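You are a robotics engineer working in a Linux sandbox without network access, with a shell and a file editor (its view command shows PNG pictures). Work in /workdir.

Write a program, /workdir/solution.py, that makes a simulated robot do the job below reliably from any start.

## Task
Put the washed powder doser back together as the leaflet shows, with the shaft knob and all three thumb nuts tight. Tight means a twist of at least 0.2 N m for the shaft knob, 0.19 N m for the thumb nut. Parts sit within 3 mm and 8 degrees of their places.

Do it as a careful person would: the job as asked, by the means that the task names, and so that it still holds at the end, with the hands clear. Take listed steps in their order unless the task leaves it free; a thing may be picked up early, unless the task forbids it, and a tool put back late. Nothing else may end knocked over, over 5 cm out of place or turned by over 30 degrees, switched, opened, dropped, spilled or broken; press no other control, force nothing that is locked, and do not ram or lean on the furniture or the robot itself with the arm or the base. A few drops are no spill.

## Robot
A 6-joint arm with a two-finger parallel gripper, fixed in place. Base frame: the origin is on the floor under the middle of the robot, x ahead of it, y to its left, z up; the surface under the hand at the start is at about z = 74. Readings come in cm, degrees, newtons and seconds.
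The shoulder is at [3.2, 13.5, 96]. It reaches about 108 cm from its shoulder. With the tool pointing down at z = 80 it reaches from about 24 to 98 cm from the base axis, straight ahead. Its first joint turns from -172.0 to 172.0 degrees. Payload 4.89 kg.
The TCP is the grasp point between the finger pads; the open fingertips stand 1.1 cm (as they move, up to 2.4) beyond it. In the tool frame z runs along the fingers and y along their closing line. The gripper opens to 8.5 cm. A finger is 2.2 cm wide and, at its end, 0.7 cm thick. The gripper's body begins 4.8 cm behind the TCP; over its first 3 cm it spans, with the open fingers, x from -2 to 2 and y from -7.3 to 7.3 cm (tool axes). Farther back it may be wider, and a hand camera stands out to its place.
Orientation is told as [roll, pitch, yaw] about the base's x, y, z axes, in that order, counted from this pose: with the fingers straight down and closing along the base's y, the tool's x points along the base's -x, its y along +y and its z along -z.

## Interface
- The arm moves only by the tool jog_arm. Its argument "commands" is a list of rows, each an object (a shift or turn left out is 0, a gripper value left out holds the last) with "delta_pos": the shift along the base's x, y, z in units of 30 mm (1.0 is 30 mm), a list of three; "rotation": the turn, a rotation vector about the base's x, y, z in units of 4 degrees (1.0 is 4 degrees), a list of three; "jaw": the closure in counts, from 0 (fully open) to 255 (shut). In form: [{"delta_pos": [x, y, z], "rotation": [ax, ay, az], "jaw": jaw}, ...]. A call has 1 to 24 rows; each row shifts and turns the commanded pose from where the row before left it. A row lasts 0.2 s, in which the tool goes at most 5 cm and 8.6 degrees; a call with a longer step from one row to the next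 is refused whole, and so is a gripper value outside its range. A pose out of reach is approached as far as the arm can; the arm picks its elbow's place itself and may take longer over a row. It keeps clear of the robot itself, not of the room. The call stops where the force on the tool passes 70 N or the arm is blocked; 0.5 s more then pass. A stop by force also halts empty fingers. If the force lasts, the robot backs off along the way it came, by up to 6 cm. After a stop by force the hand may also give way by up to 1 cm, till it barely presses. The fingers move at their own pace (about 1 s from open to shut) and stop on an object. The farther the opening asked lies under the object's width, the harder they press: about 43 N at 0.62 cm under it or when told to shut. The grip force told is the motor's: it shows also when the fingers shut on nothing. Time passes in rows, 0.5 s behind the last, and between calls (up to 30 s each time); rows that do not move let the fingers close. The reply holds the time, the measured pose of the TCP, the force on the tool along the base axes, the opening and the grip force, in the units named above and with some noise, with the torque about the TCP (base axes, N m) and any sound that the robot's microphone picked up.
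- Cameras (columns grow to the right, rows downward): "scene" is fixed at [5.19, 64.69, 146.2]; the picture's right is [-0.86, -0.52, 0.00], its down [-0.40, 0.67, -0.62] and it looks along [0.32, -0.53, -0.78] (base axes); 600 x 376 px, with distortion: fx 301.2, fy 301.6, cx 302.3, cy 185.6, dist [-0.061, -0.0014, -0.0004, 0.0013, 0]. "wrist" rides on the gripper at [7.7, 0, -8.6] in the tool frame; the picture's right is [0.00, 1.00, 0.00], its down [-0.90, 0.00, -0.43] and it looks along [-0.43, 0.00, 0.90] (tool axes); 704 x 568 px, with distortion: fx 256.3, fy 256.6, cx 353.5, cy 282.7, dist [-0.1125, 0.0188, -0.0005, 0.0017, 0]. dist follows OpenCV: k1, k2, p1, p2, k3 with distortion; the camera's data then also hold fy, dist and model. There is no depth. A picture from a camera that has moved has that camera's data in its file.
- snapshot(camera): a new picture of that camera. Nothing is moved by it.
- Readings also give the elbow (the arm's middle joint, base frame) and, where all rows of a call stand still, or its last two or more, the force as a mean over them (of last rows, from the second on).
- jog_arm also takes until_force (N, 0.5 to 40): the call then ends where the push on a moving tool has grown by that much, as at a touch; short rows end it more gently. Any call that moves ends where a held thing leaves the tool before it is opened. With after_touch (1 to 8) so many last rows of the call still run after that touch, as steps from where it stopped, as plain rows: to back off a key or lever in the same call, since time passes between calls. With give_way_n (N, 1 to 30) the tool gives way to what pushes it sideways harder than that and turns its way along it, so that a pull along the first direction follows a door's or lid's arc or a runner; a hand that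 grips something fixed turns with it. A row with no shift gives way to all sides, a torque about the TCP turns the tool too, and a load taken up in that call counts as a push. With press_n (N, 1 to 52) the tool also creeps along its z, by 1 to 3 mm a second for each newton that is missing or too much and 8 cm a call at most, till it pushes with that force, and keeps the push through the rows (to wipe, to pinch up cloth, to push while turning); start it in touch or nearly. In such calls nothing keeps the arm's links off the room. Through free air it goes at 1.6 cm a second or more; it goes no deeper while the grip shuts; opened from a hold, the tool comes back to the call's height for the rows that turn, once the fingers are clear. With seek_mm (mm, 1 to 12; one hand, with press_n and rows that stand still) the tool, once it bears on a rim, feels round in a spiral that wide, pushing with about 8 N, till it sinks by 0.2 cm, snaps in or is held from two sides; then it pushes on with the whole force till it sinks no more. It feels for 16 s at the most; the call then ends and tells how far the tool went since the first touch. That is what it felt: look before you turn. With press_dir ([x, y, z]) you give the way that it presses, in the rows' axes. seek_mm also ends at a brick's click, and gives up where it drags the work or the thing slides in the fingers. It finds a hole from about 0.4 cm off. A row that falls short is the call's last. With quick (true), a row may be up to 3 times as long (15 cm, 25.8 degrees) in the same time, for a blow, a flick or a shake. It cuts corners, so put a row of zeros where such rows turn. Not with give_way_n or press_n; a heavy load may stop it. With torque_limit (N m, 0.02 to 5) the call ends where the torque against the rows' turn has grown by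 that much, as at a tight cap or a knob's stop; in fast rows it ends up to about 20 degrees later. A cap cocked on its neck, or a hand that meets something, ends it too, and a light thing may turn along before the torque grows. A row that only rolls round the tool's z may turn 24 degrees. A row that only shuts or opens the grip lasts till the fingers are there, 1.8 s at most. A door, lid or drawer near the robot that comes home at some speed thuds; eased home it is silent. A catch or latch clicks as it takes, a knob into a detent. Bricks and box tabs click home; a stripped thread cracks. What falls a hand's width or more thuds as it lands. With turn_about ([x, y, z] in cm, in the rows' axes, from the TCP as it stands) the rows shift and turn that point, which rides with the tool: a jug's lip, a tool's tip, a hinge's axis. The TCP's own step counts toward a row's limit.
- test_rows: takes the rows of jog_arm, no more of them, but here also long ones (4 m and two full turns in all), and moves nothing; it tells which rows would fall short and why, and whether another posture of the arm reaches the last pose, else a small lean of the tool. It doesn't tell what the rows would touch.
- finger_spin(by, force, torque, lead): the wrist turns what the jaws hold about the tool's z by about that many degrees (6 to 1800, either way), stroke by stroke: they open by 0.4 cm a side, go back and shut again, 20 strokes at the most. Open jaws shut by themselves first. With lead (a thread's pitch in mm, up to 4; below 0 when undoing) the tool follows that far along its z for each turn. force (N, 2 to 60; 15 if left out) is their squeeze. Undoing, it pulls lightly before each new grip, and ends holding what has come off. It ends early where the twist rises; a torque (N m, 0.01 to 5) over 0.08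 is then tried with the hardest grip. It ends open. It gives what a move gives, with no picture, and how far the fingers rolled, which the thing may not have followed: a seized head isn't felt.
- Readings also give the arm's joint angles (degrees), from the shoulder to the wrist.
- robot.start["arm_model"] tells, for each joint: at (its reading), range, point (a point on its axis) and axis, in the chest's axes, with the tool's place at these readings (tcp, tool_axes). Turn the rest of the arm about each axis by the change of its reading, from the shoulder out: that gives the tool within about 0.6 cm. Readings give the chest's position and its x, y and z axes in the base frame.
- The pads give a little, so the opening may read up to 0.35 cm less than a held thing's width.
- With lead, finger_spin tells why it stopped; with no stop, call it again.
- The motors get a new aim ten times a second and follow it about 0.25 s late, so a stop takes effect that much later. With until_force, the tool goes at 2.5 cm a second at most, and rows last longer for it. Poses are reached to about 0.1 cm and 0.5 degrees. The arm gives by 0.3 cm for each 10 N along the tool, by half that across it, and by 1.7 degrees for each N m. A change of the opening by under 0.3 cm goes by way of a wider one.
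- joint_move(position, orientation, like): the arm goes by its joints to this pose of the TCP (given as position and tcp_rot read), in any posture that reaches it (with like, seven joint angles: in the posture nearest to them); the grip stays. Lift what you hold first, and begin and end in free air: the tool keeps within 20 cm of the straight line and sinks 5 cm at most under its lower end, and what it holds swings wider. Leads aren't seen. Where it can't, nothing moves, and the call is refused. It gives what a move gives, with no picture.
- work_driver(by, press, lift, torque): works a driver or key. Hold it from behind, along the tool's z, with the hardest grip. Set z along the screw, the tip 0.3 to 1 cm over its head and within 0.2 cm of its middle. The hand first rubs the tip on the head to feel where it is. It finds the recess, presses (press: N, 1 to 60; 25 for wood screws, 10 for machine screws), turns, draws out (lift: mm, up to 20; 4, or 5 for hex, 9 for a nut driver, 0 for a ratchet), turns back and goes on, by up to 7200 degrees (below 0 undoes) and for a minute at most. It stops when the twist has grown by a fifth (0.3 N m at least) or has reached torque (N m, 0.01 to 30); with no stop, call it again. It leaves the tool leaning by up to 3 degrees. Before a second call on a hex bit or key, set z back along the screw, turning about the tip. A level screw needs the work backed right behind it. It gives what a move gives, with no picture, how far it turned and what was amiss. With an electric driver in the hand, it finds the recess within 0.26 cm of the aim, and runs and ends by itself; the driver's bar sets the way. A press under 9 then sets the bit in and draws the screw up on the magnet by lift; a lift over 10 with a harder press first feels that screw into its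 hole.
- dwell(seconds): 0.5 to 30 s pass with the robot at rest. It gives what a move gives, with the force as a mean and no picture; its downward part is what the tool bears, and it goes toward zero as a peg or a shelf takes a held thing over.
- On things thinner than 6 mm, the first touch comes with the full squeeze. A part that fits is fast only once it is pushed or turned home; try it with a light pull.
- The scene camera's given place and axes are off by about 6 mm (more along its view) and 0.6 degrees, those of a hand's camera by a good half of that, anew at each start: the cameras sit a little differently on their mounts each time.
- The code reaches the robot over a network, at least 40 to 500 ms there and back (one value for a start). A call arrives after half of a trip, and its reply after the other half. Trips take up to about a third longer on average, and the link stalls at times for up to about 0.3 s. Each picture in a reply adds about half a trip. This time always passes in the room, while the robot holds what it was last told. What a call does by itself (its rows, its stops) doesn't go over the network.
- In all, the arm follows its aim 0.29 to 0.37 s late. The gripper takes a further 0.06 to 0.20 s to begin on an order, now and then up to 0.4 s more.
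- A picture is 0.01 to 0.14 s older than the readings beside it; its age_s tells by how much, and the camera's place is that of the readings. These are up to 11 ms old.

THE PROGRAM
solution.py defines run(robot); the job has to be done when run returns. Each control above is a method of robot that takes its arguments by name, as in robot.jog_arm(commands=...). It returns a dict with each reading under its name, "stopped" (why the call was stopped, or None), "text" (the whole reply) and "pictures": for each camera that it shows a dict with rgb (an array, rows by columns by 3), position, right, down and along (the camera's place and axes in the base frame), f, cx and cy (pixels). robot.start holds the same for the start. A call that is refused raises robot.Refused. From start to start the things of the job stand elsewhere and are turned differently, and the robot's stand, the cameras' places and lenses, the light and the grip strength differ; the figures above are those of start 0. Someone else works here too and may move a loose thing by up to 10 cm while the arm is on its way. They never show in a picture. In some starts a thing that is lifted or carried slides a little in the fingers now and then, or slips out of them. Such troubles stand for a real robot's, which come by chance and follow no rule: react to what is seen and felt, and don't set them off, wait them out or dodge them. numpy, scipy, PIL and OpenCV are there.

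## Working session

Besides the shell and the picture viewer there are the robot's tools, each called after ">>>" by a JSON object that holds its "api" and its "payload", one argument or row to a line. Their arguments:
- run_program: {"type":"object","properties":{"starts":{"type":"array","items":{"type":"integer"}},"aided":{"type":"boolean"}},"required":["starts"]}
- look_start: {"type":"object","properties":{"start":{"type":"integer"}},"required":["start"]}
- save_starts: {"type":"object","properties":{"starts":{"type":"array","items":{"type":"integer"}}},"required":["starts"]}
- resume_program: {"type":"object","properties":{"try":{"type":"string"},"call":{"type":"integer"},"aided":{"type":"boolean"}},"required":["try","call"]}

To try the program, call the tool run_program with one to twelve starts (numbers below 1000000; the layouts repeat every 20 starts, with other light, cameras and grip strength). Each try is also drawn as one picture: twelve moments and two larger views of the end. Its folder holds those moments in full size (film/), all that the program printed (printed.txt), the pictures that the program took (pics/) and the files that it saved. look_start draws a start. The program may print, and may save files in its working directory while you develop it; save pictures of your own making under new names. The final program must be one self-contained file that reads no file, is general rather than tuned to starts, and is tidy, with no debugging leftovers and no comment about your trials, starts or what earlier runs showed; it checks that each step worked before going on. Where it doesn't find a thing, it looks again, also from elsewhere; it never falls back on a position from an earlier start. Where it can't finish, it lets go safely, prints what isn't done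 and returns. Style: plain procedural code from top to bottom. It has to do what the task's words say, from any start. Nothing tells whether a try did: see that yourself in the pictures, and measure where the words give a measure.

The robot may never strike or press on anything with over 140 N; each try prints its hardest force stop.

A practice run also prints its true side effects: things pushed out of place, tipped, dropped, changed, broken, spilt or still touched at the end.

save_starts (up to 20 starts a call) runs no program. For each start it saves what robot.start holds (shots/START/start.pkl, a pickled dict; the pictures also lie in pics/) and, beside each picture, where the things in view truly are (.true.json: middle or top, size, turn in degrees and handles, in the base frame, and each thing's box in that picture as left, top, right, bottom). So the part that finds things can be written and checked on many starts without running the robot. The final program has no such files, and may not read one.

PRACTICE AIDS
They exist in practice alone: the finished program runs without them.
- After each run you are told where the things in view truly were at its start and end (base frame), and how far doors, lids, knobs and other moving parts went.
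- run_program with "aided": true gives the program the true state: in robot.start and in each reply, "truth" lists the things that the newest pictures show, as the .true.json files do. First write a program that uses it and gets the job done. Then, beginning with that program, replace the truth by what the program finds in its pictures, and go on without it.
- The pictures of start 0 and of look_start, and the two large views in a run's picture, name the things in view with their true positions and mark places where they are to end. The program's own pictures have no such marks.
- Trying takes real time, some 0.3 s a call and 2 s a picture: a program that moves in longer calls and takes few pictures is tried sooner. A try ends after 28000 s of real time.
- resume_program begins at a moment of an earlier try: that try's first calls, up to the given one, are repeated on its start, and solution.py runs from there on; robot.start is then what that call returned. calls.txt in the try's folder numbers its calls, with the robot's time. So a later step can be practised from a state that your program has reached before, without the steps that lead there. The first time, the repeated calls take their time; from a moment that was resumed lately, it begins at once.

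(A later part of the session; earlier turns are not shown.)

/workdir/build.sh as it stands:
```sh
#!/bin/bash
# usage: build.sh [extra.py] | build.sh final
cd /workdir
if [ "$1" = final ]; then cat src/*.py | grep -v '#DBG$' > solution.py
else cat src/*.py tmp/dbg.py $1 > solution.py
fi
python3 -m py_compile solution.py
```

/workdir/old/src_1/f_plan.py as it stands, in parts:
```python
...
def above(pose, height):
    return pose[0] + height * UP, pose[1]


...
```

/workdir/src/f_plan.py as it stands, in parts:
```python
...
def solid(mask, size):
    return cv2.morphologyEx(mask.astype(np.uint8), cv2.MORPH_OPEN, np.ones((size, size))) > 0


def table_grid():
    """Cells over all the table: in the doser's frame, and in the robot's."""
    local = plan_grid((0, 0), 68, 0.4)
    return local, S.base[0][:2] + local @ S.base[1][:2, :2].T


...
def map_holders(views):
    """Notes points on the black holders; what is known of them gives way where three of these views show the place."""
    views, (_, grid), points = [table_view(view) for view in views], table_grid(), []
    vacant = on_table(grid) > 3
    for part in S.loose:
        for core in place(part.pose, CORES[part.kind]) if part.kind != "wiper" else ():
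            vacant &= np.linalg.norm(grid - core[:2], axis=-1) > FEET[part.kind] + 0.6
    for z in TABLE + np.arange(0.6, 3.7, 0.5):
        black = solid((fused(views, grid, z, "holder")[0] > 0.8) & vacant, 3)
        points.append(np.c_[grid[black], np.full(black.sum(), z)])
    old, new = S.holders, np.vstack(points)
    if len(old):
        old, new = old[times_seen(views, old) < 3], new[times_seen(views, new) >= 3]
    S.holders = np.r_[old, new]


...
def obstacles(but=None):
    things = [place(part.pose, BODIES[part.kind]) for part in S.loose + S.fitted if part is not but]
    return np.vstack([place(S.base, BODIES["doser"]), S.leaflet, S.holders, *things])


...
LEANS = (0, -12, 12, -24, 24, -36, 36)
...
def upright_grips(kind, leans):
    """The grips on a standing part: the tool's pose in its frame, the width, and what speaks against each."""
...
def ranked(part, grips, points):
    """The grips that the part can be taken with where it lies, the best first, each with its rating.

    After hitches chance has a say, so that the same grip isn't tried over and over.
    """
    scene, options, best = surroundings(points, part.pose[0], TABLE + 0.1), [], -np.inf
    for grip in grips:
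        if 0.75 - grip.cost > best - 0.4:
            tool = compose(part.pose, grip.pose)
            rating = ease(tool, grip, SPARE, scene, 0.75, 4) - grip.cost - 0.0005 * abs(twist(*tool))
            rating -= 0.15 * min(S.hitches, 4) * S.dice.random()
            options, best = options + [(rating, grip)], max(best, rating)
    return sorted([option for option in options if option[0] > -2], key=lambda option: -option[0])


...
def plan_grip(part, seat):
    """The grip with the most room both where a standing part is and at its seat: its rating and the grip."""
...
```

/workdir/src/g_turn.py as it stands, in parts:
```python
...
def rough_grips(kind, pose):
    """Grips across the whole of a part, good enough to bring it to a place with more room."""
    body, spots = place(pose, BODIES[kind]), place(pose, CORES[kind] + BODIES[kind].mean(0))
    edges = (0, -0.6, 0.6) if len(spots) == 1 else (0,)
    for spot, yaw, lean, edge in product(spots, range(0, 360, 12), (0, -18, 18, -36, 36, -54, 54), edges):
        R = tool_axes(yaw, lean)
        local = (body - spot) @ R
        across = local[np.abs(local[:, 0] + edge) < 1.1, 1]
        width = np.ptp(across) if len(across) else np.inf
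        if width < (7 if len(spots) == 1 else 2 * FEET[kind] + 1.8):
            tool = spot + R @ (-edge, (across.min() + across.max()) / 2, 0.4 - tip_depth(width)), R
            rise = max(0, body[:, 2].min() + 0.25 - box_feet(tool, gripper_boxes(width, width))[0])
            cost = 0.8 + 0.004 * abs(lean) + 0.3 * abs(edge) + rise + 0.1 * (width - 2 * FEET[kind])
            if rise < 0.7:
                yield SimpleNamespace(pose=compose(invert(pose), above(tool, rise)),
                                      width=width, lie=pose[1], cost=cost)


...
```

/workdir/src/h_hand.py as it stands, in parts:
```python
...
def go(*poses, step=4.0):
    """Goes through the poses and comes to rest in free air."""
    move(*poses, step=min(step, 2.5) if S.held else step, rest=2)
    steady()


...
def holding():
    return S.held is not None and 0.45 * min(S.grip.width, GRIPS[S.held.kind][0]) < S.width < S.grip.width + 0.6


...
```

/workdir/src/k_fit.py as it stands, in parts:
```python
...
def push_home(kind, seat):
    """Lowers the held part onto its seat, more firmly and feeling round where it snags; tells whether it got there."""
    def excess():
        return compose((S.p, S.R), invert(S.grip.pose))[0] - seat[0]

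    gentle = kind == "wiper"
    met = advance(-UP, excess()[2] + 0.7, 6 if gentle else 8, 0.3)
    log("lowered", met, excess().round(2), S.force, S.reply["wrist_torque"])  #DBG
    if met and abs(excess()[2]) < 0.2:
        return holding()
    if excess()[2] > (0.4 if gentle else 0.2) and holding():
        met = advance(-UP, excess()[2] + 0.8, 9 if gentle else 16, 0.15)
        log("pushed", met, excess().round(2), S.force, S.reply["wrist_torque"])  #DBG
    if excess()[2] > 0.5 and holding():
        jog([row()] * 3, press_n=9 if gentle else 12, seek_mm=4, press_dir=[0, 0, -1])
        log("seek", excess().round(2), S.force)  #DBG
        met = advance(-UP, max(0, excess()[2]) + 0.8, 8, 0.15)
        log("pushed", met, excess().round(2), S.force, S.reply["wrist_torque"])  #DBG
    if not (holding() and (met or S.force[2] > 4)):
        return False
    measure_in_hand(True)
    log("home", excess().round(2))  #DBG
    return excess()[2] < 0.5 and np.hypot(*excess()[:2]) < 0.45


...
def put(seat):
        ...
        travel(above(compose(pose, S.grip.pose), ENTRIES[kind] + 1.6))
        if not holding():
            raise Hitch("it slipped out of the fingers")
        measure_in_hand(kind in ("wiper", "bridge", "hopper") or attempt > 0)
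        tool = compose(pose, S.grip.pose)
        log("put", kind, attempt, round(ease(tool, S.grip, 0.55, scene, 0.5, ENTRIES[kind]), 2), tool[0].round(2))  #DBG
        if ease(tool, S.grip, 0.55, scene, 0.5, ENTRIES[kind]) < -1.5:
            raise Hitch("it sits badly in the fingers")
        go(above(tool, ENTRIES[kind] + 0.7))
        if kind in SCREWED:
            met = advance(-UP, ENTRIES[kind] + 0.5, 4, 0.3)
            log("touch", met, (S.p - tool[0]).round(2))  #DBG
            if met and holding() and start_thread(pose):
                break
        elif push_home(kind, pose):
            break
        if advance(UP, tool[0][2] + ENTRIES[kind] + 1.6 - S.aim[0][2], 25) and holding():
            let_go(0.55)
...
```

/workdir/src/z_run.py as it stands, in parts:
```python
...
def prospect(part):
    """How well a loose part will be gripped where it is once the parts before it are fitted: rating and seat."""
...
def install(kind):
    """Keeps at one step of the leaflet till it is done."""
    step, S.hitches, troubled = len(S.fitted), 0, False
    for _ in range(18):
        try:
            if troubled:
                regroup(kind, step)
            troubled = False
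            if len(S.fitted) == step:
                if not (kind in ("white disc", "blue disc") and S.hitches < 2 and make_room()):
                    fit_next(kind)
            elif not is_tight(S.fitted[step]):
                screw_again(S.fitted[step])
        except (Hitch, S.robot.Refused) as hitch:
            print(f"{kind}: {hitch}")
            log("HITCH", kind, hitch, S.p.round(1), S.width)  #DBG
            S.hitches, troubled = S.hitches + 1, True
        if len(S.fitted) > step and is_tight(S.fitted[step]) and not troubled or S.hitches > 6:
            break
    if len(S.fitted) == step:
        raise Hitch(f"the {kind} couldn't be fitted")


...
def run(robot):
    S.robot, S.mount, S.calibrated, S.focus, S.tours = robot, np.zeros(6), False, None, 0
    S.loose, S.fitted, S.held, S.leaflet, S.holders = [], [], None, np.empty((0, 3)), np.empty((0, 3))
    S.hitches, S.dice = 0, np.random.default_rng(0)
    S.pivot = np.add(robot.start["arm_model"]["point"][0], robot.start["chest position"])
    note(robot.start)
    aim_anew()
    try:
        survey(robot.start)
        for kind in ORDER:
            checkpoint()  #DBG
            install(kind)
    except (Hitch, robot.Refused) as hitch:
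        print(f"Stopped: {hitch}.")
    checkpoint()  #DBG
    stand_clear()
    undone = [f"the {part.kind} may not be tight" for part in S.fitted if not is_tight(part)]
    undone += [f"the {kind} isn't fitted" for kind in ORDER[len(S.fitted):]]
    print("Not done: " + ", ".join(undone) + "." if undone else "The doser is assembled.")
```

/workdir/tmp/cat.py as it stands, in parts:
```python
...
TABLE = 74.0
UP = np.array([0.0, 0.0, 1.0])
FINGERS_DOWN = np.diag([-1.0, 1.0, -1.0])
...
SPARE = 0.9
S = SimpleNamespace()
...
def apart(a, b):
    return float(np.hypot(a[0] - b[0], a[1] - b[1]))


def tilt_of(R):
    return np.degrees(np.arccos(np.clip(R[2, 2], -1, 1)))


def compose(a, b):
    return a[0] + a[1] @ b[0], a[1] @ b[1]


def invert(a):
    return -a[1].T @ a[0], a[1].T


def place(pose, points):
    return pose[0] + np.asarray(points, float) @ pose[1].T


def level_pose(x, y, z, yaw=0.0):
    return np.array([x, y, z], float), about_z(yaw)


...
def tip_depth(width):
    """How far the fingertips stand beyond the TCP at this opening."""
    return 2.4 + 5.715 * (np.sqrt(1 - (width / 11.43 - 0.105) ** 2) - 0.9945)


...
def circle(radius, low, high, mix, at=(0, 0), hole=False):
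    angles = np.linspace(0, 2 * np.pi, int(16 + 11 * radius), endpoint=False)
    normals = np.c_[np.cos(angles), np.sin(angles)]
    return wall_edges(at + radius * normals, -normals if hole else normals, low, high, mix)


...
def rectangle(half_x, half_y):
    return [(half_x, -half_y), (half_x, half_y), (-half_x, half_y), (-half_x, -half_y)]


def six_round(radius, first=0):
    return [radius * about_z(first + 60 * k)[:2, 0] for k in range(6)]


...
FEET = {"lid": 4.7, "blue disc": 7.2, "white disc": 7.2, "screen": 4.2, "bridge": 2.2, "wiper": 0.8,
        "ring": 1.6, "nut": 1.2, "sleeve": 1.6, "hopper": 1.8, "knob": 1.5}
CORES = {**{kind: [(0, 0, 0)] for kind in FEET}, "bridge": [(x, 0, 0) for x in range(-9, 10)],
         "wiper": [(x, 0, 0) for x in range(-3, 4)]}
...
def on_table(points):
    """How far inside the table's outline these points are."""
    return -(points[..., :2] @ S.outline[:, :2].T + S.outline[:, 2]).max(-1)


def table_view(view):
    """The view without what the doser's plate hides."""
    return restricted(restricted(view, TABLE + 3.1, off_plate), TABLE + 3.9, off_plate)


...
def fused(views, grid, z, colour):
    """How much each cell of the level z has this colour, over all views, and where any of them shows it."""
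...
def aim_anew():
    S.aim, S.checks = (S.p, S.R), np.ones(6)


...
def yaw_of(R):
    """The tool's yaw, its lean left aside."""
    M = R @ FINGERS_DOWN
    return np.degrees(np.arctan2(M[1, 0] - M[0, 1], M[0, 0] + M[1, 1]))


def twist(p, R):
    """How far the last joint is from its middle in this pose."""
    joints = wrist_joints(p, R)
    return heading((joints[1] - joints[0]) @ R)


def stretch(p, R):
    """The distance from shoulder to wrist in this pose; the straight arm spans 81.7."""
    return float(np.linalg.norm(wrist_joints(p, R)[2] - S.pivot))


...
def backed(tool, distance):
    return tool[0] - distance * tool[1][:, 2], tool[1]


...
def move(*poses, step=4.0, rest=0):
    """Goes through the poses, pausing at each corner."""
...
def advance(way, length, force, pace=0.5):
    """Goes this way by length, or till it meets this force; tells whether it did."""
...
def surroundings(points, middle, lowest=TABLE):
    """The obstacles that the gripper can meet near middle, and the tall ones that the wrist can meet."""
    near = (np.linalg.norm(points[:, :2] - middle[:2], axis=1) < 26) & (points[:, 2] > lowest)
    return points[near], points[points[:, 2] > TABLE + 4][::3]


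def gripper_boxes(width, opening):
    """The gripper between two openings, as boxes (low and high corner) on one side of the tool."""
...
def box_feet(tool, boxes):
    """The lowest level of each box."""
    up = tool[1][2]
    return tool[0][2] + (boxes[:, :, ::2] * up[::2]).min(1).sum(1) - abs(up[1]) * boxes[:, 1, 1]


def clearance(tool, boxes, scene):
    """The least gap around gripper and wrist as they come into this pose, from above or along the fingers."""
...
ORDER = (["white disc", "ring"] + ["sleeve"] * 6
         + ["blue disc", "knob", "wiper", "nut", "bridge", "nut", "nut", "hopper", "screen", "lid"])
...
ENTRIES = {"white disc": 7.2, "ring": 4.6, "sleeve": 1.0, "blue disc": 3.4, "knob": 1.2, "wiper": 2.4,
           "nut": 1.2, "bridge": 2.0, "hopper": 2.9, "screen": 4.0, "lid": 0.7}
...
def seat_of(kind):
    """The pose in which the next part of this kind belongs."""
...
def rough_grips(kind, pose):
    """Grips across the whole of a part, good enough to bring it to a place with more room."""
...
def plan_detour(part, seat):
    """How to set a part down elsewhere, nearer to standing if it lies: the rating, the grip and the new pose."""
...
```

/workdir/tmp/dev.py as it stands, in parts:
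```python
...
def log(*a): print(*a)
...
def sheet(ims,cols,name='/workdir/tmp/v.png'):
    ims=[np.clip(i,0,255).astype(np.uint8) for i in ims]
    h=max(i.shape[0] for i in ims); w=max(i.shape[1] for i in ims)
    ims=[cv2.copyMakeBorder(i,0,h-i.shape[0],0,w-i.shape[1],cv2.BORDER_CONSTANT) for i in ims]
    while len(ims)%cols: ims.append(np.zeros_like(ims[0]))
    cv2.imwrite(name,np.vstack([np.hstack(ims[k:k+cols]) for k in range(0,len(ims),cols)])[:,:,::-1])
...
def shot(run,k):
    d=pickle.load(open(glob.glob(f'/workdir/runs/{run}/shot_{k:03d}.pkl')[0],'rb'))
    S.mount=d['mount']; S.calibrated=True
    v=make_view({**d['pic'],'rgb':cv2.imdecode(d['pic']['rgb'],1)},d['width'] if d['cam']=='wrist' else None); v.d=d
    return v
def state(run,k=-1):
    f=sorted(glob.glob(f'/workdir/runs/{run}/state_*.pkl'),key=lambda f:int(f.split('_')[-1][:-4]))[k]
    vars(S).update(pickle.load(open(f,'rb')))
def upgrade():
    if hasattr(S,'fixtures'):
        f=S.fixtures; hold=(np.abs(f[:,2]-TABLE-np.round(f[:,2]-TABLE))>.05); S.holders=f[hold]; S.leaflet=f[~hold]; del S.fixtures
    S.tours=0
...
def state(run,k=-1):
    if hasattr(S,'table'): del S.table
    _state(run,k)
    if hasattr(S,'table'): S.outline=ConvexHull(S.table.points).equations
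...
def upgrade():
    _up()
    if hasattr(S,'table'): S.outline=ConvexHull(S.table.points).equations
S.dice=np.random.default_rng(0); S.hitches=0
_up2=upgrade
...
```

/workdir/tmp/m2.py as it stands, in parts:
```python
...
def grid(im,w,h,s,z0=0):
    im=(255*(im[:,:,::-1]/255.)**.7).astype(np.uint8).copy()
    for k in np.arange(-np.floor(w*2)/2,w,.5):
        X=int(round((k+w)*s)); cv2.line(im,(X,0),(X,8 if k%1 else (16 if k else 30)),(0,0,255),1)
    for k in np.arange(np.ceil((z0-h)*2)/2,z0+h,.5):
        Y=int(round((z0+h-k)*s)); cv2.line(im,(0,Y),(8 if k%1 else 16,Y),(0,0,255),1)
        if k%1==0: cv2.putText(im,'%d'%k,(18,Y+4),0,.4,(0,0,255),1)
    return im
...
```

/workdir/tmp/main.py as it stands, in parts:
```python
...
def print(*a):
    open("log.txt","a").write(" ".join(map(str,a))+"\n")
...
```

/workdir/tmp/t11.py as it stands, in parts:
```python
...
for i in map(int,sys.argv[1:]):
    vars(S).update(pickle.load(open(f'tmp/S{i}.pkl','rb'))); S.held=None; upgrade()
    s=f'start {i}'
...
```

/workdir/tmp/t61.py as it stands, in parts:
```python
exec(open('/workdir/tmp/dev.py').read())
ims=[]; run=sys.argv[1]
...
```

```bash
cd /workdir && for f in runs/01[678]_*/log.txt; do awk -v f=$f '/\] put /{k=$5; if($6 ~ /disc/)k=k" disc"; buf=""; n=0} /lowered|pushed|seek|home/{match($0,/\] [a-z]+ (True |False )?\[[^]]*\]/); buf=buf" | "substr($0,RSTART+2,RLENGTH-2); n++; if(n>1) out[k]=buf} /seated|HITCH|\] put /{for(k2 in out){print substr(f,6,11), k2, out[k2]; delete out[k2]}}' $f; done | sed -e 's/True //g; s/  */ /g' | cut -c1-220
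```

```text
016_start12 bridge | lowered [ 0.09 -0.05 1.78] | pushed False [-0. 0.01 -0.01]
016_start12 bridge | lowered [-0.04 -0.06 0.82] | pushed False [-0.03 -0.04 -0.18]
016_start12 bridge | lowered [ 0.07 -0.04 1.68] | pushed False [-0.03 -0.04 -0.14]
016_start17 wiper | lowered [0.08 0.07 0.73] | pushed [ 0.06 0.07 -0.13]
016_start18 sleeve | lowered [ 0.04 -0.12 0.82] | pushed False [ 0.05 -0.06 -0.07]
016_start8/ wiper | lowered [0.06 0.05 0.72] | pushed [ 0.06 0.07 -0.1 ]
017_start0/ sleeve | lowered [-0.01 0.06 0.78] | pushed [-0.03 0.05 0.06]
017_start0/ sleeve | lowered [ 0.07 -0.01 0.76] | pushed [ 0.06 -0.04 0.01]
017_start18 white disc | lowered [-0.02 -0.06 0.46] | pushed [-0.02 -0.05 0.45]
017_start18 bridge | lowered [0.07 0.06 1.82] | pushed [0.03 0.06 0.44]
017_start18 hopper | lowered [-0.01 -0.04 2.89] | pushed [-0.07 -0.06 2.86] | seek [ 0.09 -0.05 2.71] | pushed [ 0.13 -0.05 2.72]
017_start18 hopper | lowered [-0.03 0.02 2.94] | pushed [-0.09 -0.08 2.9 ] | seek [-0.02 -0.07 2.75] | pushed [-0.07 -0.1 2.77]
017_start18 hopper | lowered [-0.03 -0.08 3.05] | pushed [-0.09 -0.11 3. ] | seek [ 0.07 -0.19 2.89] | pushed [ 0.05 -0.12 2.87]
017_start3/ sleeve | lowered [-0.01 -0.02 0.76] | pushed [ 0.02 -0.03 0.01]
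017_start3/ bridge | lowered [-0.01 0.08 1.83] | pushed [-0.03 -0.05 -0.21]
017_start6/ screen | lowered [ 0.04 -0.07 0.27] | pushed [0.05 0.02 0.28]
017_start7/ bridge | lowered [-0.07 -0.08 1.98] | pushed [-0. 0.02 -0.01]
017_start9/ sleeve | lowered [0.15 0.03 0.36] | pushed False [ 0.05 -0.05 -0.18]
017_start9/ blue disc | lowered [0.03 0.07 0.57] | pushed [0.05 0.05 0.41]
017_start9/ blue disc | lowered [0.07 0.04 0.45] | pushed [0.08 0.04 0.3 ]
017_start9/ bridge | lowered [ 0.08 -0.01 1.71] | pushed [ 0.04 -0.02 0.77] | seek [-0.1 0.08 -0.25] | pushed [-0.1 0.08 -0.25]
018_start31 sleeve | lowered [0.07 0.01 0.78] | pushed [ 0.07 -0.01 0. ] | home [ 0.3 -0.1 -0.14]
018_start34 sleeve | lowered [-0.07 -0.03 0.76] | pushed [-0.09 -0.06 0.05] | home [-0.02 -0.2 -0.12]
018_start34 bridge | lowered [-0.24 0. 1.91] | pushed [-0.2 -0.03 1.89] | seek [-0.23 0.15 1. ] | pushed [-0.22 0.15 1. ] | home [-0.19 0.17 1.08]
018_start35 wiper | lowered [ 0.01 -0.12 -0.21] | home [ 0.02 -0.11 -0.24]
018_start35 bridge | lowered [ 0.01 -0.02 1.98] | pushed [-0.02 0.04 1.93] | seek [-0.29 0.24 1.08] | pushed [-0.29 0.24 1.08] | home [-0.26 0.27 1.12]
018_start35 hopper | lowered [0.11 0.19 2.88] | pushed [ 0.14 -0.02 2.8 ] | seek [-0.04 -0.13 2.6 ] | pushed [-0.09 -0.15 2.61] | home [-0.09 -0.05 2.86]
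018_start35 hopper | lowered [-0.25 0.03 2.9 ] | pushed [-0.19 -0.08 2.85] | seek [-0.22 -0.08 2.59] | pushed [-0.29 -0.11 2.67] | home [-0.54 0.18 2.87]
018_start35 hopper | lowered [-0.42 -0.01 2.87] | pushed [-0.36 -0.1 2.82] | seek [-0.34 -0.05 2.66] | pushed [-0.25 0.04 2.71] | home [-0.33 0.26 2.88]
```

```bash
cd /workdir && python3 - <<'EOF'
def sub(p,a,b):
    s=open(p).read(); assert s.count(a)==1,(p,a,s.count(a)); open(p,'w').write(s.replace(a,b))
sub('src/f_plan.py','''    After hitches chance has a say, so that the same grip isn't tried over and over.''','''    A grip counts for less each time that one like it was tried in this step of the job.''')
sub('src/f_plan.py','''            rating -= 0.15 * min(S.hitches, 4) * S.dice.random()''','''            rating -= 0.5 * sum(apart(tool[0], p) < 1.5 and np.trace(tool[1] @ R.T) > 2.6 for p, R in S.tried)''')
sub('src/h_hand.py','''    tool = compose(part.pose, grip.pose)
    go(backed(tool, clear + 0.6))''','''    tool = compose(part.pose, grip.pose)
    S.tried.append(tool)
    go(backed(tool, clear + 0.6))''')
sub('src/z_run.py','''    S.hitches, S.dice = 0, np.random.default_rng(0)
''','')
sub('src/z_run.py','''    step, S.hitches, troubled = len(S.fitted), 0, False''','''    step, troubled, S.hitches, S.tried = len(S.fitted), False, 0, []''')
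sub('src/k_fit.py','''        go(above(tool, ENTRIES[kind] + 0.7))
''','''        aim_anew()
        go(above(tool, ENTRIES[kind] + 0.7))
''')
sub('src/k_fit.py','''    if met and abs(excess()[2]) < 0.2:
        return holding()
''','''    start = above(S.aim, 0.5)
    for offset in six_round(0.2) + six_round(0.4, 30) if kind == "hopper" else ():
        if excess()[2] > 2 and holding():
            move(above(S.aim, 0.5), compose(level_pose(*offset, 0), start))
            met = advance(-UP, excess()[2] + 0.7, 8, 0.3)
            log("pecked", met, excess().round(2), S.force, S.reply["wrist_torque"])  #DBG
    if met and abs(excess()[2]) < 0.2:
        return holding()
''')
sub('tmp/dev.py','S.dice=np.random.default_rng(0); S.hitches=0','S.tried=[]; S.hitches=0')
sub('tmp/x_drop.py','S.hitches, S.dice = 0, np.random.default_rng(0)','S.hitches, S.tried = 0, []')
EOF
cat > tmp/t63.py <<'EOF'
exec(open('/workdir/tmp/dev.py').read())
run,kind=sys.argv[1:3]
for k in range(20):
    state(run,k)
    if ORDER[len(S.fitted)]==kind: break
S.tried=[]; S.hitches=0
seat=seat_of(kind)
for part in [p for p in S.loose if p.kind==kind]:
    print(place(invert(S.base),part.pose[0]), tilt_of(part.pose[1]))
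    for r,g in ranked(part,upright_grips(kind,LEANS),obstacles(part))[:5]: print('fine',round(r,2),g.pose[0],round(tilt_of(g.pose[1]@FINGERS_DOWN)),round(yaw_of(part.pose[1]@g.pose[1])))
    print('plan',plan_grip(part,seat)[0])
    r,g,pose=plan_detour(part,seat); print('detour',r,g and (g.pose[0],g.width,g.cost,round(tilt_of(part.pose[1]@g.pose[1]@FINGERS_DOWN)),round(yaw_of(part.pose[1]@g.pose[1]))))
state(run,0); S.tried=[]
for part in S.loose:
    if part.kind==kind: print('at start',prospect(part)[0], plan_detour(part,prospect(part)[1])[0])
EOF
python3 tmp/t63.py 018_start38 wiper; grep prospect runs/018_start38/log.txt
```

```text
[  1.529 -16.963   1.465] 7.503942830059456
plan -inf
detour -1.1419438298050064 (array([1.613, 0.089, 2.294]), np.float64(2.695510547085265), np.float64(0.9815510547085267), 18, -156)
at start -inf -1.142631239217759
[29 t56 p14] prospect bridge 0.96 -inf
[29 t56 p14] prospect wiper -inf -0.49
[233 t549 p71] prospect bridge 0.96 -inf
[233 t549 p71] prospect wiper -inf -0.48
```

```bash
cd /workdir && grep -E "take wiper|plan wiper|prospect" runs/01[67]_start18/log.txt | cut -c1-200; cat > tmp/t64.py <<'EOF'
exec(open('/workdir/tmp/dev.py').read())
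run,kind=sys.argv[1:3]
for k in range(20):
    state(run,k)
    if ORDER[len(S.fitted)]==kind: break
S.tried=[]; S.hitches=0
part=[p for p in S.loose if p.kind==kind][0]
scene=surroundings(obstacles(part),part.pose[0],TABLE+.1)
H=S.holders; S.holders=H[:0]; scene2=surroundings(obstacles(part),part.pose[0],TABLE+.1); S.holders=H
print(Rotation.from_matrix(part.pose[1]).as_euler('xyz',degrees=True))
for g in upright_grips(kind,(0,-24,24,-36,36)):
    tool=compose(part.pose,g.pose); b=gripper_boxes(g.width,g.width+SPARE)
    if abs(g.pose[0][0]-round(g.pose[0][0]))<9: print(g.pose[0].round(1),round(yaw_of(tool[1])),'st',round(stretch(*tool)),round(stretch(*above(tool,4))),'tw',round(twist(*tool)),'cl',round(clearance(tool,b,scene),2),round(clearance(tool,b,scene2),2), box_feet(tool,b)[0].round(2))
import matplotlib; matplotlib.use('Agg'); import matplotlib.pyplot as plt
L=place(invert(part.pose),scene[0]); m=(np.abs(L[:,:2])<12).all(1)
plt.figure(figsize=(9,8)); o=np.argsort(L[m,2]); plt.scatter(*L[m][o,:2].T,c=scene[0][m][o,2]-TABLE,s=8,cmap='jet',vmax=6); plt.colorbar(); plt.plot([-4.35,4.35,4.35,-4.35,-4.35],[-1.1,-1.1,1.1,1.1,-1.1],'k'); plt.axis('equal'); plt.savefig('tmp/v.png')
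EOF
python3 tmp/t64.py 018_start38 wiper 2>&1 | awk 'NR==1||NR>1' | cut -c1-100
```

```text
runs/016_start18/log.txt:[275 t727 p73] plan wiper -0.55
runs/016_start18/log.txt:[275 t727 p73] take wiper [ 48.5 -79.5  75.5] tilt 8 grip [-2.85  0.    2.85] 2.2 lean 34
runs/016_start18/log.txt:[306 t821 p83] plan wiper -1.24
runs/016_start18/log.txt:[306 t821 p83] take wiper [ 48.5 -79.5  75.5] tilt 10 grip [-3.32  0.    2.68] 2.2 lean 44
runs/016_start18/log.txt:[339 t933 p93] plan wiper -inf
runs/016_start18/log.txt:[339 t933 p93] take wiper [ 48.5 -79.5  75.6] tilt 10 grip [-3.32  0.    2.68] 2.2 lean 44
runs/016_start18/log.txt:[372 t1044 p103] plan wiper -inf
runs/016_start18/log.txt:[372 t1044 p103] take wiper [ 48.5 -79.5  75.6] tilt 11 grip [-3.32  0.    2.68] 2.2 lean 44
runs/016_start18/log.txt:[405 t1153 p113] plan wiper -inf
runs/016_start18/log.txt:[405 t1153 p113] take wiper [ 48.5 -79.5  75.6] tilt 10 grip [-3.32  0.    2.68] 2.2 lean 44
runs/016_start18/log.txt:[438 t1259 p123] plan wiper -1.64
runs/016_start18/log.txt:[438 t1259 p123] take wiper [ 48.5 -79.5  75.5] tilt 10 grip [-3.32  0.    2.68] 2.2 lean 44
runs/016_start18/log.txt:[471 t1366 p133] plan wiper -inf
runs/016_start18/log.txt:[471 t1366 p133] take wiper [ 48.5 -79.5  75.6] tilt 11 grip [-3.32  0.    2.68] 2.2 lean 44
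runs/017_start18/log.txt:[29 t67 p14] prospect bridge 0.96 -inf
runs/017_start18/log.txt:[29 t67 p14] prospect wiper -0.39 -0.36
runs/017_start18/log.txt:[221 t602 p70] prospect bridge 0.96 -inf
runs/017_start18/log.txt:[221 t602 p70] prospect wiper -0.39 -0.35
runs/017_start18/log.txt:[294 t792 p79] plan wiper -0.39
runs/017_start18/log.txt:[294 t792 p79] take wiper [ 48.5 -79.5  75.5] tilt 7 grip [1.63 0.   2.9 ] 2.2 lean 21
[ 6.986  2.747 13.261]
[-2.   0.   2.7] 13 st 83 83 tw 84 cl -0.25 -0.25 75.47
[-2.   0.   2.7] -167 st 83 83 tw -96 cl -0.25 -0.25 75.47
[-1.   0.   2.7] 13 st 83 83 tw 83 cl -0.12 0.13 75.42
[-1.   0.   2.7] -167 st 83 83 tw -97 cl -0.12 0.01 75.42
[0.  0.  2.7] 13 st 83 84 tw 83 cl -0.12 0.72 75.37
[0.  0.  2.7] -167 st 83 84 tw -97 cl -0.12 0.01 75.37
[1.  0.  2.7] 13 st 83 84 tw 82 cl 0.07 0.26 75.33
[1.  0.  2.7] -167 st 83 84 tw -98 cl 0.01 0.01 75.33
[2.  0.  2.7] 13 st 84 84 tw 82 cl 0.01 0.01 75.28
[2.  0.  2.7] -167 st 84 84 tw -98 cl 0.01 0.01 75.28
[3.  0.  2.7] 13 st 84 84 tw 81 cl -0.54 -0.54 75.23
[3.  0.  2.7] -167 st 84 84 tw -99 cl -0.54 -0.54 75.23
[-1.6  0.   2.9] 15 st 85 86 tw 77 cl -0.47 -0.47 75.5
[-2.4  0.   2.9] -168 st 80 81 tw -90 cl -0.83 -0.83 75.54
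[-0.6  0.   2.9] 15 st 86 86 tw 76 cl -0.86 -0.86 75.46
[-1.4  0.   2.9] -168 st 80 81 tw -90 cl -0.83 -0.83 75.49
[0.4 0.  2.9] 15 st 86 86 tw 75 cl -1.18 -1.18 75.41
[-0.4  0.   2.9] -168 st 81 81 tw -91 cl -0.79 -0.79 75.45
[1.4 0.  2.9] 15 st 86 87 tw 75 cl -0.82 -0.82 75.36
[0.6 0.  2.9] -168 st 81 81 tw -92 cl -0.65 -0.65 75.4
[2.4 0.  2.9] 15 st 87 87 tw 74 cl -1.7 -1.7 75.31
[1.6 0.  2.9] -168 st 81 81 tw -92 cl -0.37 -0.37 75.35
[3.4 0.  2.9] 15 st 87 88 tw 74 cl -1.99 -1.99 75.26
[2.6 0.  2.9] -168 st 81 81 tw -93 cl -0.37 -0.37 75.3
[-2.4  0.   2.9] 12 st 80 81 tw 90 cl -0.83 -0.83 75.54
[-1.6 -0.   2.9] -165 st 85 86 tw -103 cl -0.69 -0.69 75.5
[-1.4  0.   2.9] 12 st 80 81 tw 90 cl -0.83 -0.83 75.49
[-0.6 -0.   2.9] -165 st 86 86 tw -104 cl -0.86 -0.86 75.46
[-0.4  0.   2.9] 12 st 81 81 tw 89 cl -0.79 -0.79 75.45
[ 0.4 -0.   2.9] -165 st 86 86 tw -105 cl -1.18 -1.18 75.41
[0.6 0.  2.9] 12 st 81 81 tw 88 cl -0.65 -0.65 75.4
[ 1.4 -0.   2.9] -165 st 86 87 tw -105 cl -0.82 -0.82 75.36
[1.6 0.  2.9] 12 st 81 81 tw 88 cl -0.37 -0.37 75.35
[ 2.4 -0.   2.9] -165 st 87 87 tw -106 cl -1.7 -1.7 75.31
[2.6 0.  2.9] 12 st 81 81 tw 87 cl -0.37 -0.37 75.3
[ 3.4 -0.   2.9] -165 st 87 88 tw -106 cl -1.99 -1.99 75.26
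[-1.2  0.   2.8] 15 st 87 87 tw 72 cl -1.95 -1.95 75.51
[-2.8  0.   2.8] -169 st 79 80 tw -86 cl -0.64 -0.64 75.54
[-0.2  0.   2.8] 15 st 87 88 tw 71 cl -1.83 -1.83 75.46
[-1.8  0.   2.8] -169 st 79 80 tw -86 cl -0.76 -0.76 75.49
[0.8 0.  2.8] 15 st 88 88 tw 70 cl -2.0 -2.0 75.41
[-0.8  0.   2.8] -169 st 80 80 tw -87 cl -0.83 -0.83 75.44
[1.8 0.  2.8] 15 st 88 88 tw 70 cl -2.0 -2.0 75.36
[0.2 0.  2.8] -169 st 80 80 tw -88 cl -0.83 -0.83 75.39
[2.8 0.  2.8] 15 st 89 89 tw 69 cl -2.0 -2.0 75.32
[1.2 0.  2.8] -169 st 80 80 tw -89 cl -0.83 -0.83 75.35
[3.8 0.  2.8] 15 st 89 89 tw 68 cl -1.99 -1.99 75.27
[2.2 0.  2.8] -169 st 80 80 tw -89 cl -0.79 -0.79 75.3
[-2.8  0.   2.8] 11 st 79 80 tw 94 cl -0.64 -0.64 75.54
[-1.2 -0.   2.8] -165 st 87 87 tw -108 cl -1.95 -1.95 75.51
[-1.8  0.   2.8] 11 st 79 80 tw 94 cl -0.76 -0.76 75.49
[-0.2 -0.   2.8] -165 st 87 88 tw -109 cl -1.83 -1.83 75.46
[-0.8  0.   2.8] 11 st 80 80 tw 93 cl -0.83 -0.83 75.44
[ 0.8 -0.   2.8] -165 st 88 88 tw -110 cl -2.0 -2.0 75.41
[0.2 0.  2.8] 11 st 80 80 tw 92 cl -0.83 -0.83 75.39
[ 1.8 -0.   2.8] -165 st 88 88 tw -110 cl -2.0 -2.0 75.36
[1.2 0.  2.8] 11 st 80 80 tw 91 cl -0.83 -0.83 75.35
[ 2.8 -0.   2.8] -165 st 89 89 tw -111 cl -2.0 -2.0 75.32
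[2.2 0.  2.8] 11 st 80 80 tw 91 cl -0.79 -0.79 75.3
[ 3.8 -0.   2.8] -165 st 89 89 tw -112 cl -1.99 -1.99 75.27
Traceback (most recent call last):
  File "/workdir/tmp/t64.py", line 14, in <module>
    import matplotlib; matplotlib.use('Agg'); import matplotlib.pyplot as plt
    ^^^^^^^^^^^^^^^^^
ModuleNotFoundError: No module named 'matplotlib'
```

```bash
cd /workdir && cat > tmp/t64.py <<'EOF'
exec(open('/workdir/tmp/dev.py').read())
run,kind=sys.argv[1:3]
for k in range(20):
    state(run,k)
    if ORDER[len(S.fitted)]==kind: break
S.tried=[]; S.hitches=0
part=[p for p in S.loose if p.kind==kind][0]
scene=surroundings(obstacles(part),part.pose[0],TABLE+.1)
H=S.holders; S.holders=H[:0]; scene2=surroundings(obstacles(part),part.pose[0],TABLE+.1); S.holders=H
out=[]
for g in rough_grips(kind,part.pose):
    tool=compose(part.pose,g.pose); b=gripper_boxes(g.width,g.width+SPARE)
    c=clearance(tool,b,scene)
    out.append((c-g.cost,g.pose[0].round(1),round(g.width,1),round(g.cost,2),round(yaw_of(tool[1])),'lean',round(tilt_of(tool[1]@FINGERS_DOWN)),'st',round(stretch(*tool),1),round(stretch(*above(tool,4)),1),'cl',round(c,2),round(clearance(tool,b,scene2),2), box_feet(tool,b)[0].round(2)))
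for o in sorted(out,key=lambda o:-o[0])[:14]: print(*o[1:])
L=place(invert(part.pose),scene[0]); z=scene[0][:,2]-TABLE
im=np.full((720,720,3),255,np.uint8)
for i in np.argsort(z):
    c=cv2.applyColorMap(np.uint8([[min(255,z[i]*42)]]),cv2.COLORMAP_JET)[0,0]
    cv2.circle(im,(int(360+30*L[i,0]),int(360-30*L[i,1])),4,tuple(map(int,c[::-1])),-1)
cv2.rectangle(im,(int(360-130),360-33),(490,393),(0,0,0),2)
v=shot(run,93); pic=cv2.resize(np.clip(255*(v.image/255)**.5,0,255).astype(np.uint8)[100:340,240:480],(720,720),interpolation=cv2.INTER_CUBIC)
sheet([im,pic],2)
EOF
python3 tmp/t64.py 018_start38 wiper 2>&1
```

```text
[1.2 0.2 2.4] 2.4 0.88 12 lean 0 st 79.8 80.2 cl -0.16 0.31 75.44
[1.6 0.1 2.3] 2.7 0.98 24 lean 18 st 79.6 80.0 cl -0.08 0.57 75.07
[1.6 0.1 2.3] 2.7 0.98 -156 lean 18 st 79.6 80.0 cl -0.08 0.57 75.07
[1.6 0.2 2.3] 2.4 0.95 12 lean 18 st 77.9 78.2 cl -0.12 0.15 75.07
[1.6 0.2 2.3] 2.4 0.95 -168 lean 18 st 77.9 78.2 cl -0.12 0.15 75.07
[1.2 0.2 2.4] 2.7 0.91 24 lean 0 st 79.8 80.2 cl -0.16 0.41 75.44
[1.2 0.2 2.4] 2.8 0.92 0 lean 0 st 79.8 80.2 cl -0.16 0.15 75.44
[1.2 0.2 2.4] 2.8 0.92 180 lean 0 st 79.8 80.2 cl -0.16 0.15 75.44
[0.2 0.2 2.4] 2.4 0.88 12 lean 0 st 79.5 79.9 cl -0.22 1.07 75.48
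[2.6 0.1 2.3] 3.2 1.03 36 lean 18 st 81.5 81.9 cl -0.1 0.21 75.02
[2.6 0.1 2.3] 3.2 1.03 -144 lean 18 st 81.5 81.9 cl -0.1 0.17 75.02
[0.6 0.2 2.3] 2.4 0.95 -168 lean 18 st 77.7 78.0 cl -0.18 0.62 75.11
[0.6 0.2 2.3] 2.4 0.95 12 lean 18 st 77.7 78.0 cl -0.18 0.62 75.11
[2.6 0.1 2.3] 2.7 0.98 24 lean 18 st 79.8 80.1 cl -0.17 -0.17 75.02
```

View /workdir/tmp/v.png

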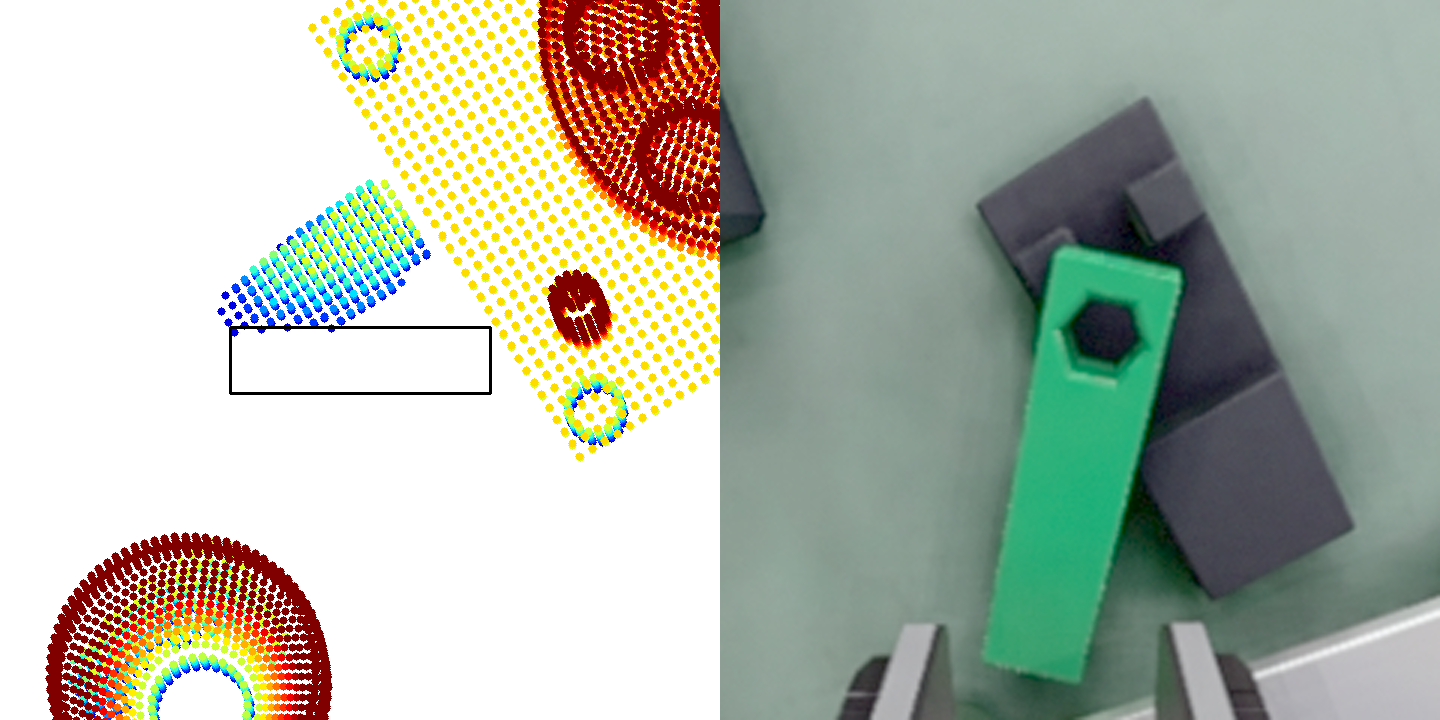

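```bash
cd /workdir && cat > tmp/ed.py <<'EOF'
def sub(p,a,b):
    p='/workdir/'+(p if '/' in p else 'src/'+p); s=open(p).read(); assert s.count(a)==1,(p,a,s.count(a)); open(p,'w').write(s.replace(a,b))
EOF
python3 - <<'EOF'
exec(open('/workdir/tmp/ed.py').read())
sub('f_plan.py','''    """Notes points on the black holders; what is known of them gives way where three of these views show the place."""
    views, (_, grid), points = [table_view(view) for view in views], table_grid(), []
    vacant = on_table(grid) > 3
    for part in S.loose:
        for core in place(part.pose, CORES[part.kind]) if part.kind != "wiper" else ():
            vacant &= np.linalg.norm(grid - core[:2], axis=-1) > FEET[part.kind] + 0.6
    for z in TABLE + np.arange(0.6, 3.7, 0.5):
        black = solid((fused(views, grid, z, "holder")[0] > 0.8) & vacant, 3)
        points.append(np.c_[grid[black], np.full(black.sum(), z)])
''','''    """Notes points on the black holders, of which only the hopper's is tall.

    What is known of them gives way where three of these views show the place.
    """
    views, (_, grid), points = [table_view(view) for view in views], table_grid(), []
    vacant, tall = on_table(grid) > 3, False
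    for part in S.loose:
        for core in place(part.pose, CORES[part.kind]) if part.kind != "wiper" else ():
            distance = np.linalg.norm(grid - core[:2], axis=-1)
            vacant, tall = vacant & (distance > FEET[part.kind] + 0.6), tall | (part.kind == "hopper") & (distance < 6)
    for height in np.arange(0.6, 3.7, 0.5):
        black = solid((fused(views, grid, TABLE + height, "holder")[0] > 0.8) & vacant & (tall | (height < 2)), 3)
        points.append(np.c_[grid[black], np.full(black.sum(), TABLE + height)])
''')
sub('g_turn.py','''    edges = (0, -0.6, 0.6) if len(spots) == 1 else (0,)
    for spot, yaw, lean, edge in product(spots, range(0, 360, 12), (0, -18, 18, -36, 36, -54, 54), edges):''',
'''    holds = [(0, 0.4), (-0.6, 0.4), (0.6, 0.4)] if len(spots) == 1 else [(0, 0.4), (0, -0.05)]
    for spot, yaw, lean, (edge, depth) in product(spots, range(0, 360, 12), (0, -18, 18, -36, 36, -54, 54), holds):''')
sub('g_turn.py','''(across.min() + across.max()) / 2, 0.4 - tip_depth(width)), R''','''(across.min() + across.max()) / 2, depth - tip_depth(width)), R''')
sub('g_turn.py','''            cost = 0.8 + 0.004 * abs(lean) + 0.3 * abs(edge) + rise + 0.1 * (width - 2 * FEET[kind])''',
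'''            cost = 1 + 0.004 * abs(lean) + 0.3 * abs(edge) - 0.5 * depth + rise + 0.1 * (width - 2 * FEET[kind])''')
sub('tmp/dev.py','S.tried=[]; S.hitches=0','''S.tried=[]; S.hitches=0
def cap():
    h=[p for p in S.loose if p.kind=="hopper"]
    S.holders=S.holders[(S.holders[:,2]<TABLE+2)|(np.linalg.norm(S.holders[:,:2]-h[0].pose[0][:2],axis=1)<6 if h else False)]''')
sub('tmp/t63.py','seat=seat_of(kind)','cap(); seat=seat_of(kind)')
sub('tmp/t63.py','state(run,0); S.tried=[]','state(run,0); S.tried=[]; cap()')
sub('tmp/t11.py','S.held=None; upgrade()','S.held=None; upgrade(); cap()')
EOF
python3 tmp/t63.py 018_start38 wiper; python3 tmp/t11.py 0 2 7 8 9 12 13 15 18
```

```text
[  1.529 -16.963   1.465] 7.503942830059456
plan -inf
detour -0.1702407144873922 (array([-2.818,  0.279,  2.87 ]), np.float64(2.359949340594537), np.float64(1.1009949340594536), 0, 12)
at start -inf -0.1707953874927926
start 0 (2s) | sleeve: r1.01 lean12 out0.0 seat0.0 8.5s (2s) | blue disc: r1.13 lean12 out0.0 seat0.0 2.4s | hopper: r1.25 lean0 out0.8 seat0.0 2.4s | lid: r1.15 lean12 out0.0 seat0.0 0.6s
start 2 | EARLY bridge before white disc lean 0 w1.0 c0.00 [(np.float64(-0.96), np.float64(1.05))] | EARLY nut before white disc lean 40 w2.4 c0.32 [(-inf, np.float64(0.44))] (11s) | sleeve: r1.01 lean12 out0.0 seat0.0 1.2s (0s) | knob r-inf DETOUR 1.05 lean 24->24 to [-21.  27.   0.] tilt 0 c0.19 0.4s
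start 7 | EARLY bridge before white disc lean 0 w1.0 c0.00 [(-inf, np.float64(1.05))] (5s) | sleeve: r1.02 lean12 out0.0 seat0.0 5.4s (0s) | lid: r1.15 lean12 out0.0 seat0.0 0.6s
start 8 | EARLY wiper before white disc lean 0 w2.5 c0.89 [(-inf, np.float64(0.35))] (7s) | sleeve: r1.02 lean12 out0.0 seat0.0 7.0s (1s) | wiper r-inf DETOUR 1.21 lean 45->41 to [  7. -50.   4.] tilt 90 c0.00 0.7s | wiper r-inf DETOUR 1.22 lean 49->55 to [  7. -50.   1.] tilt 14 c0.00 1.4s | bridge: r1.19 lean0 out3.8 seat0.0 0.7s
start 9 (0s) | sleeve: r1.10 lean12 out0.0 seat0.0 5.2s | sleeve: r1.00 lean12 out0.0 seat0.0 2.5s (0s) | bridge: r1.21 lean0 out3.0 seat0.0 0.3s
start 12 | EARLY nut before white disc lean 8 w2.4 c0.06 [(-inf, np.float64(0.45))] (7s) | sleeve: r1.13 lean12 out0.0 seat0.0 1.0s | sleeve: r0.95 lean36 out0.0 seat0.0 0.4s (0s)
start 13 (1s) | sleeve: r1.01 lean12 out0.0 seat0.0 7.5s (1s) | nut r-inf DETOUR 1.18 lean 8->8 to [-6. 37.  0.] tilt 0 c0.06 0.6s
start 15 (1s) | sleeve: r0.98 lean12 out0.0 seat0.0 7.3s (1s) | wiper: r1.03 lean12 out0.0 seat0.0 0.7s | bridge: r1.18 lean0 out1.5 seat0.0 0.8s | hopper: r1.24 lean0 out0.8 seat0.0 2.3s
start 18 (5s) | ring: r0.20 lean12 out0.8 seat0.0 4.4s | sleeve: r1.12 lean12 out0.0 seat0.0 0.9s | sleeve: r0.99 lean12 out0.0 seat0.0 4.2s (6s) | wiper r-0.66 DETOUR -0.17 | wiper: r-0.66 lean24 out0.8 seat0.0 5.0s | nut: r1.18 lean0 out0.0 seat0.5 0.2s | nut r-inf DETOUR 1.04 lean 8->8 to [-13.  30.   0.] tilt 0 c0.06 2.1s | nut: r1.04 lean0 out0.0 seat4.5 3.7s | hopper: r1.06 lean24 out0.0 seat0.0 0.2s | screen: r1.15 lean12 out0.0 seat0.0 0.6s | lid: r1.09 lean12 out0.0 seat0.0 0.7s
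```

```bash
cd /workdir && ./build.sh
```

```text
(no output)
```

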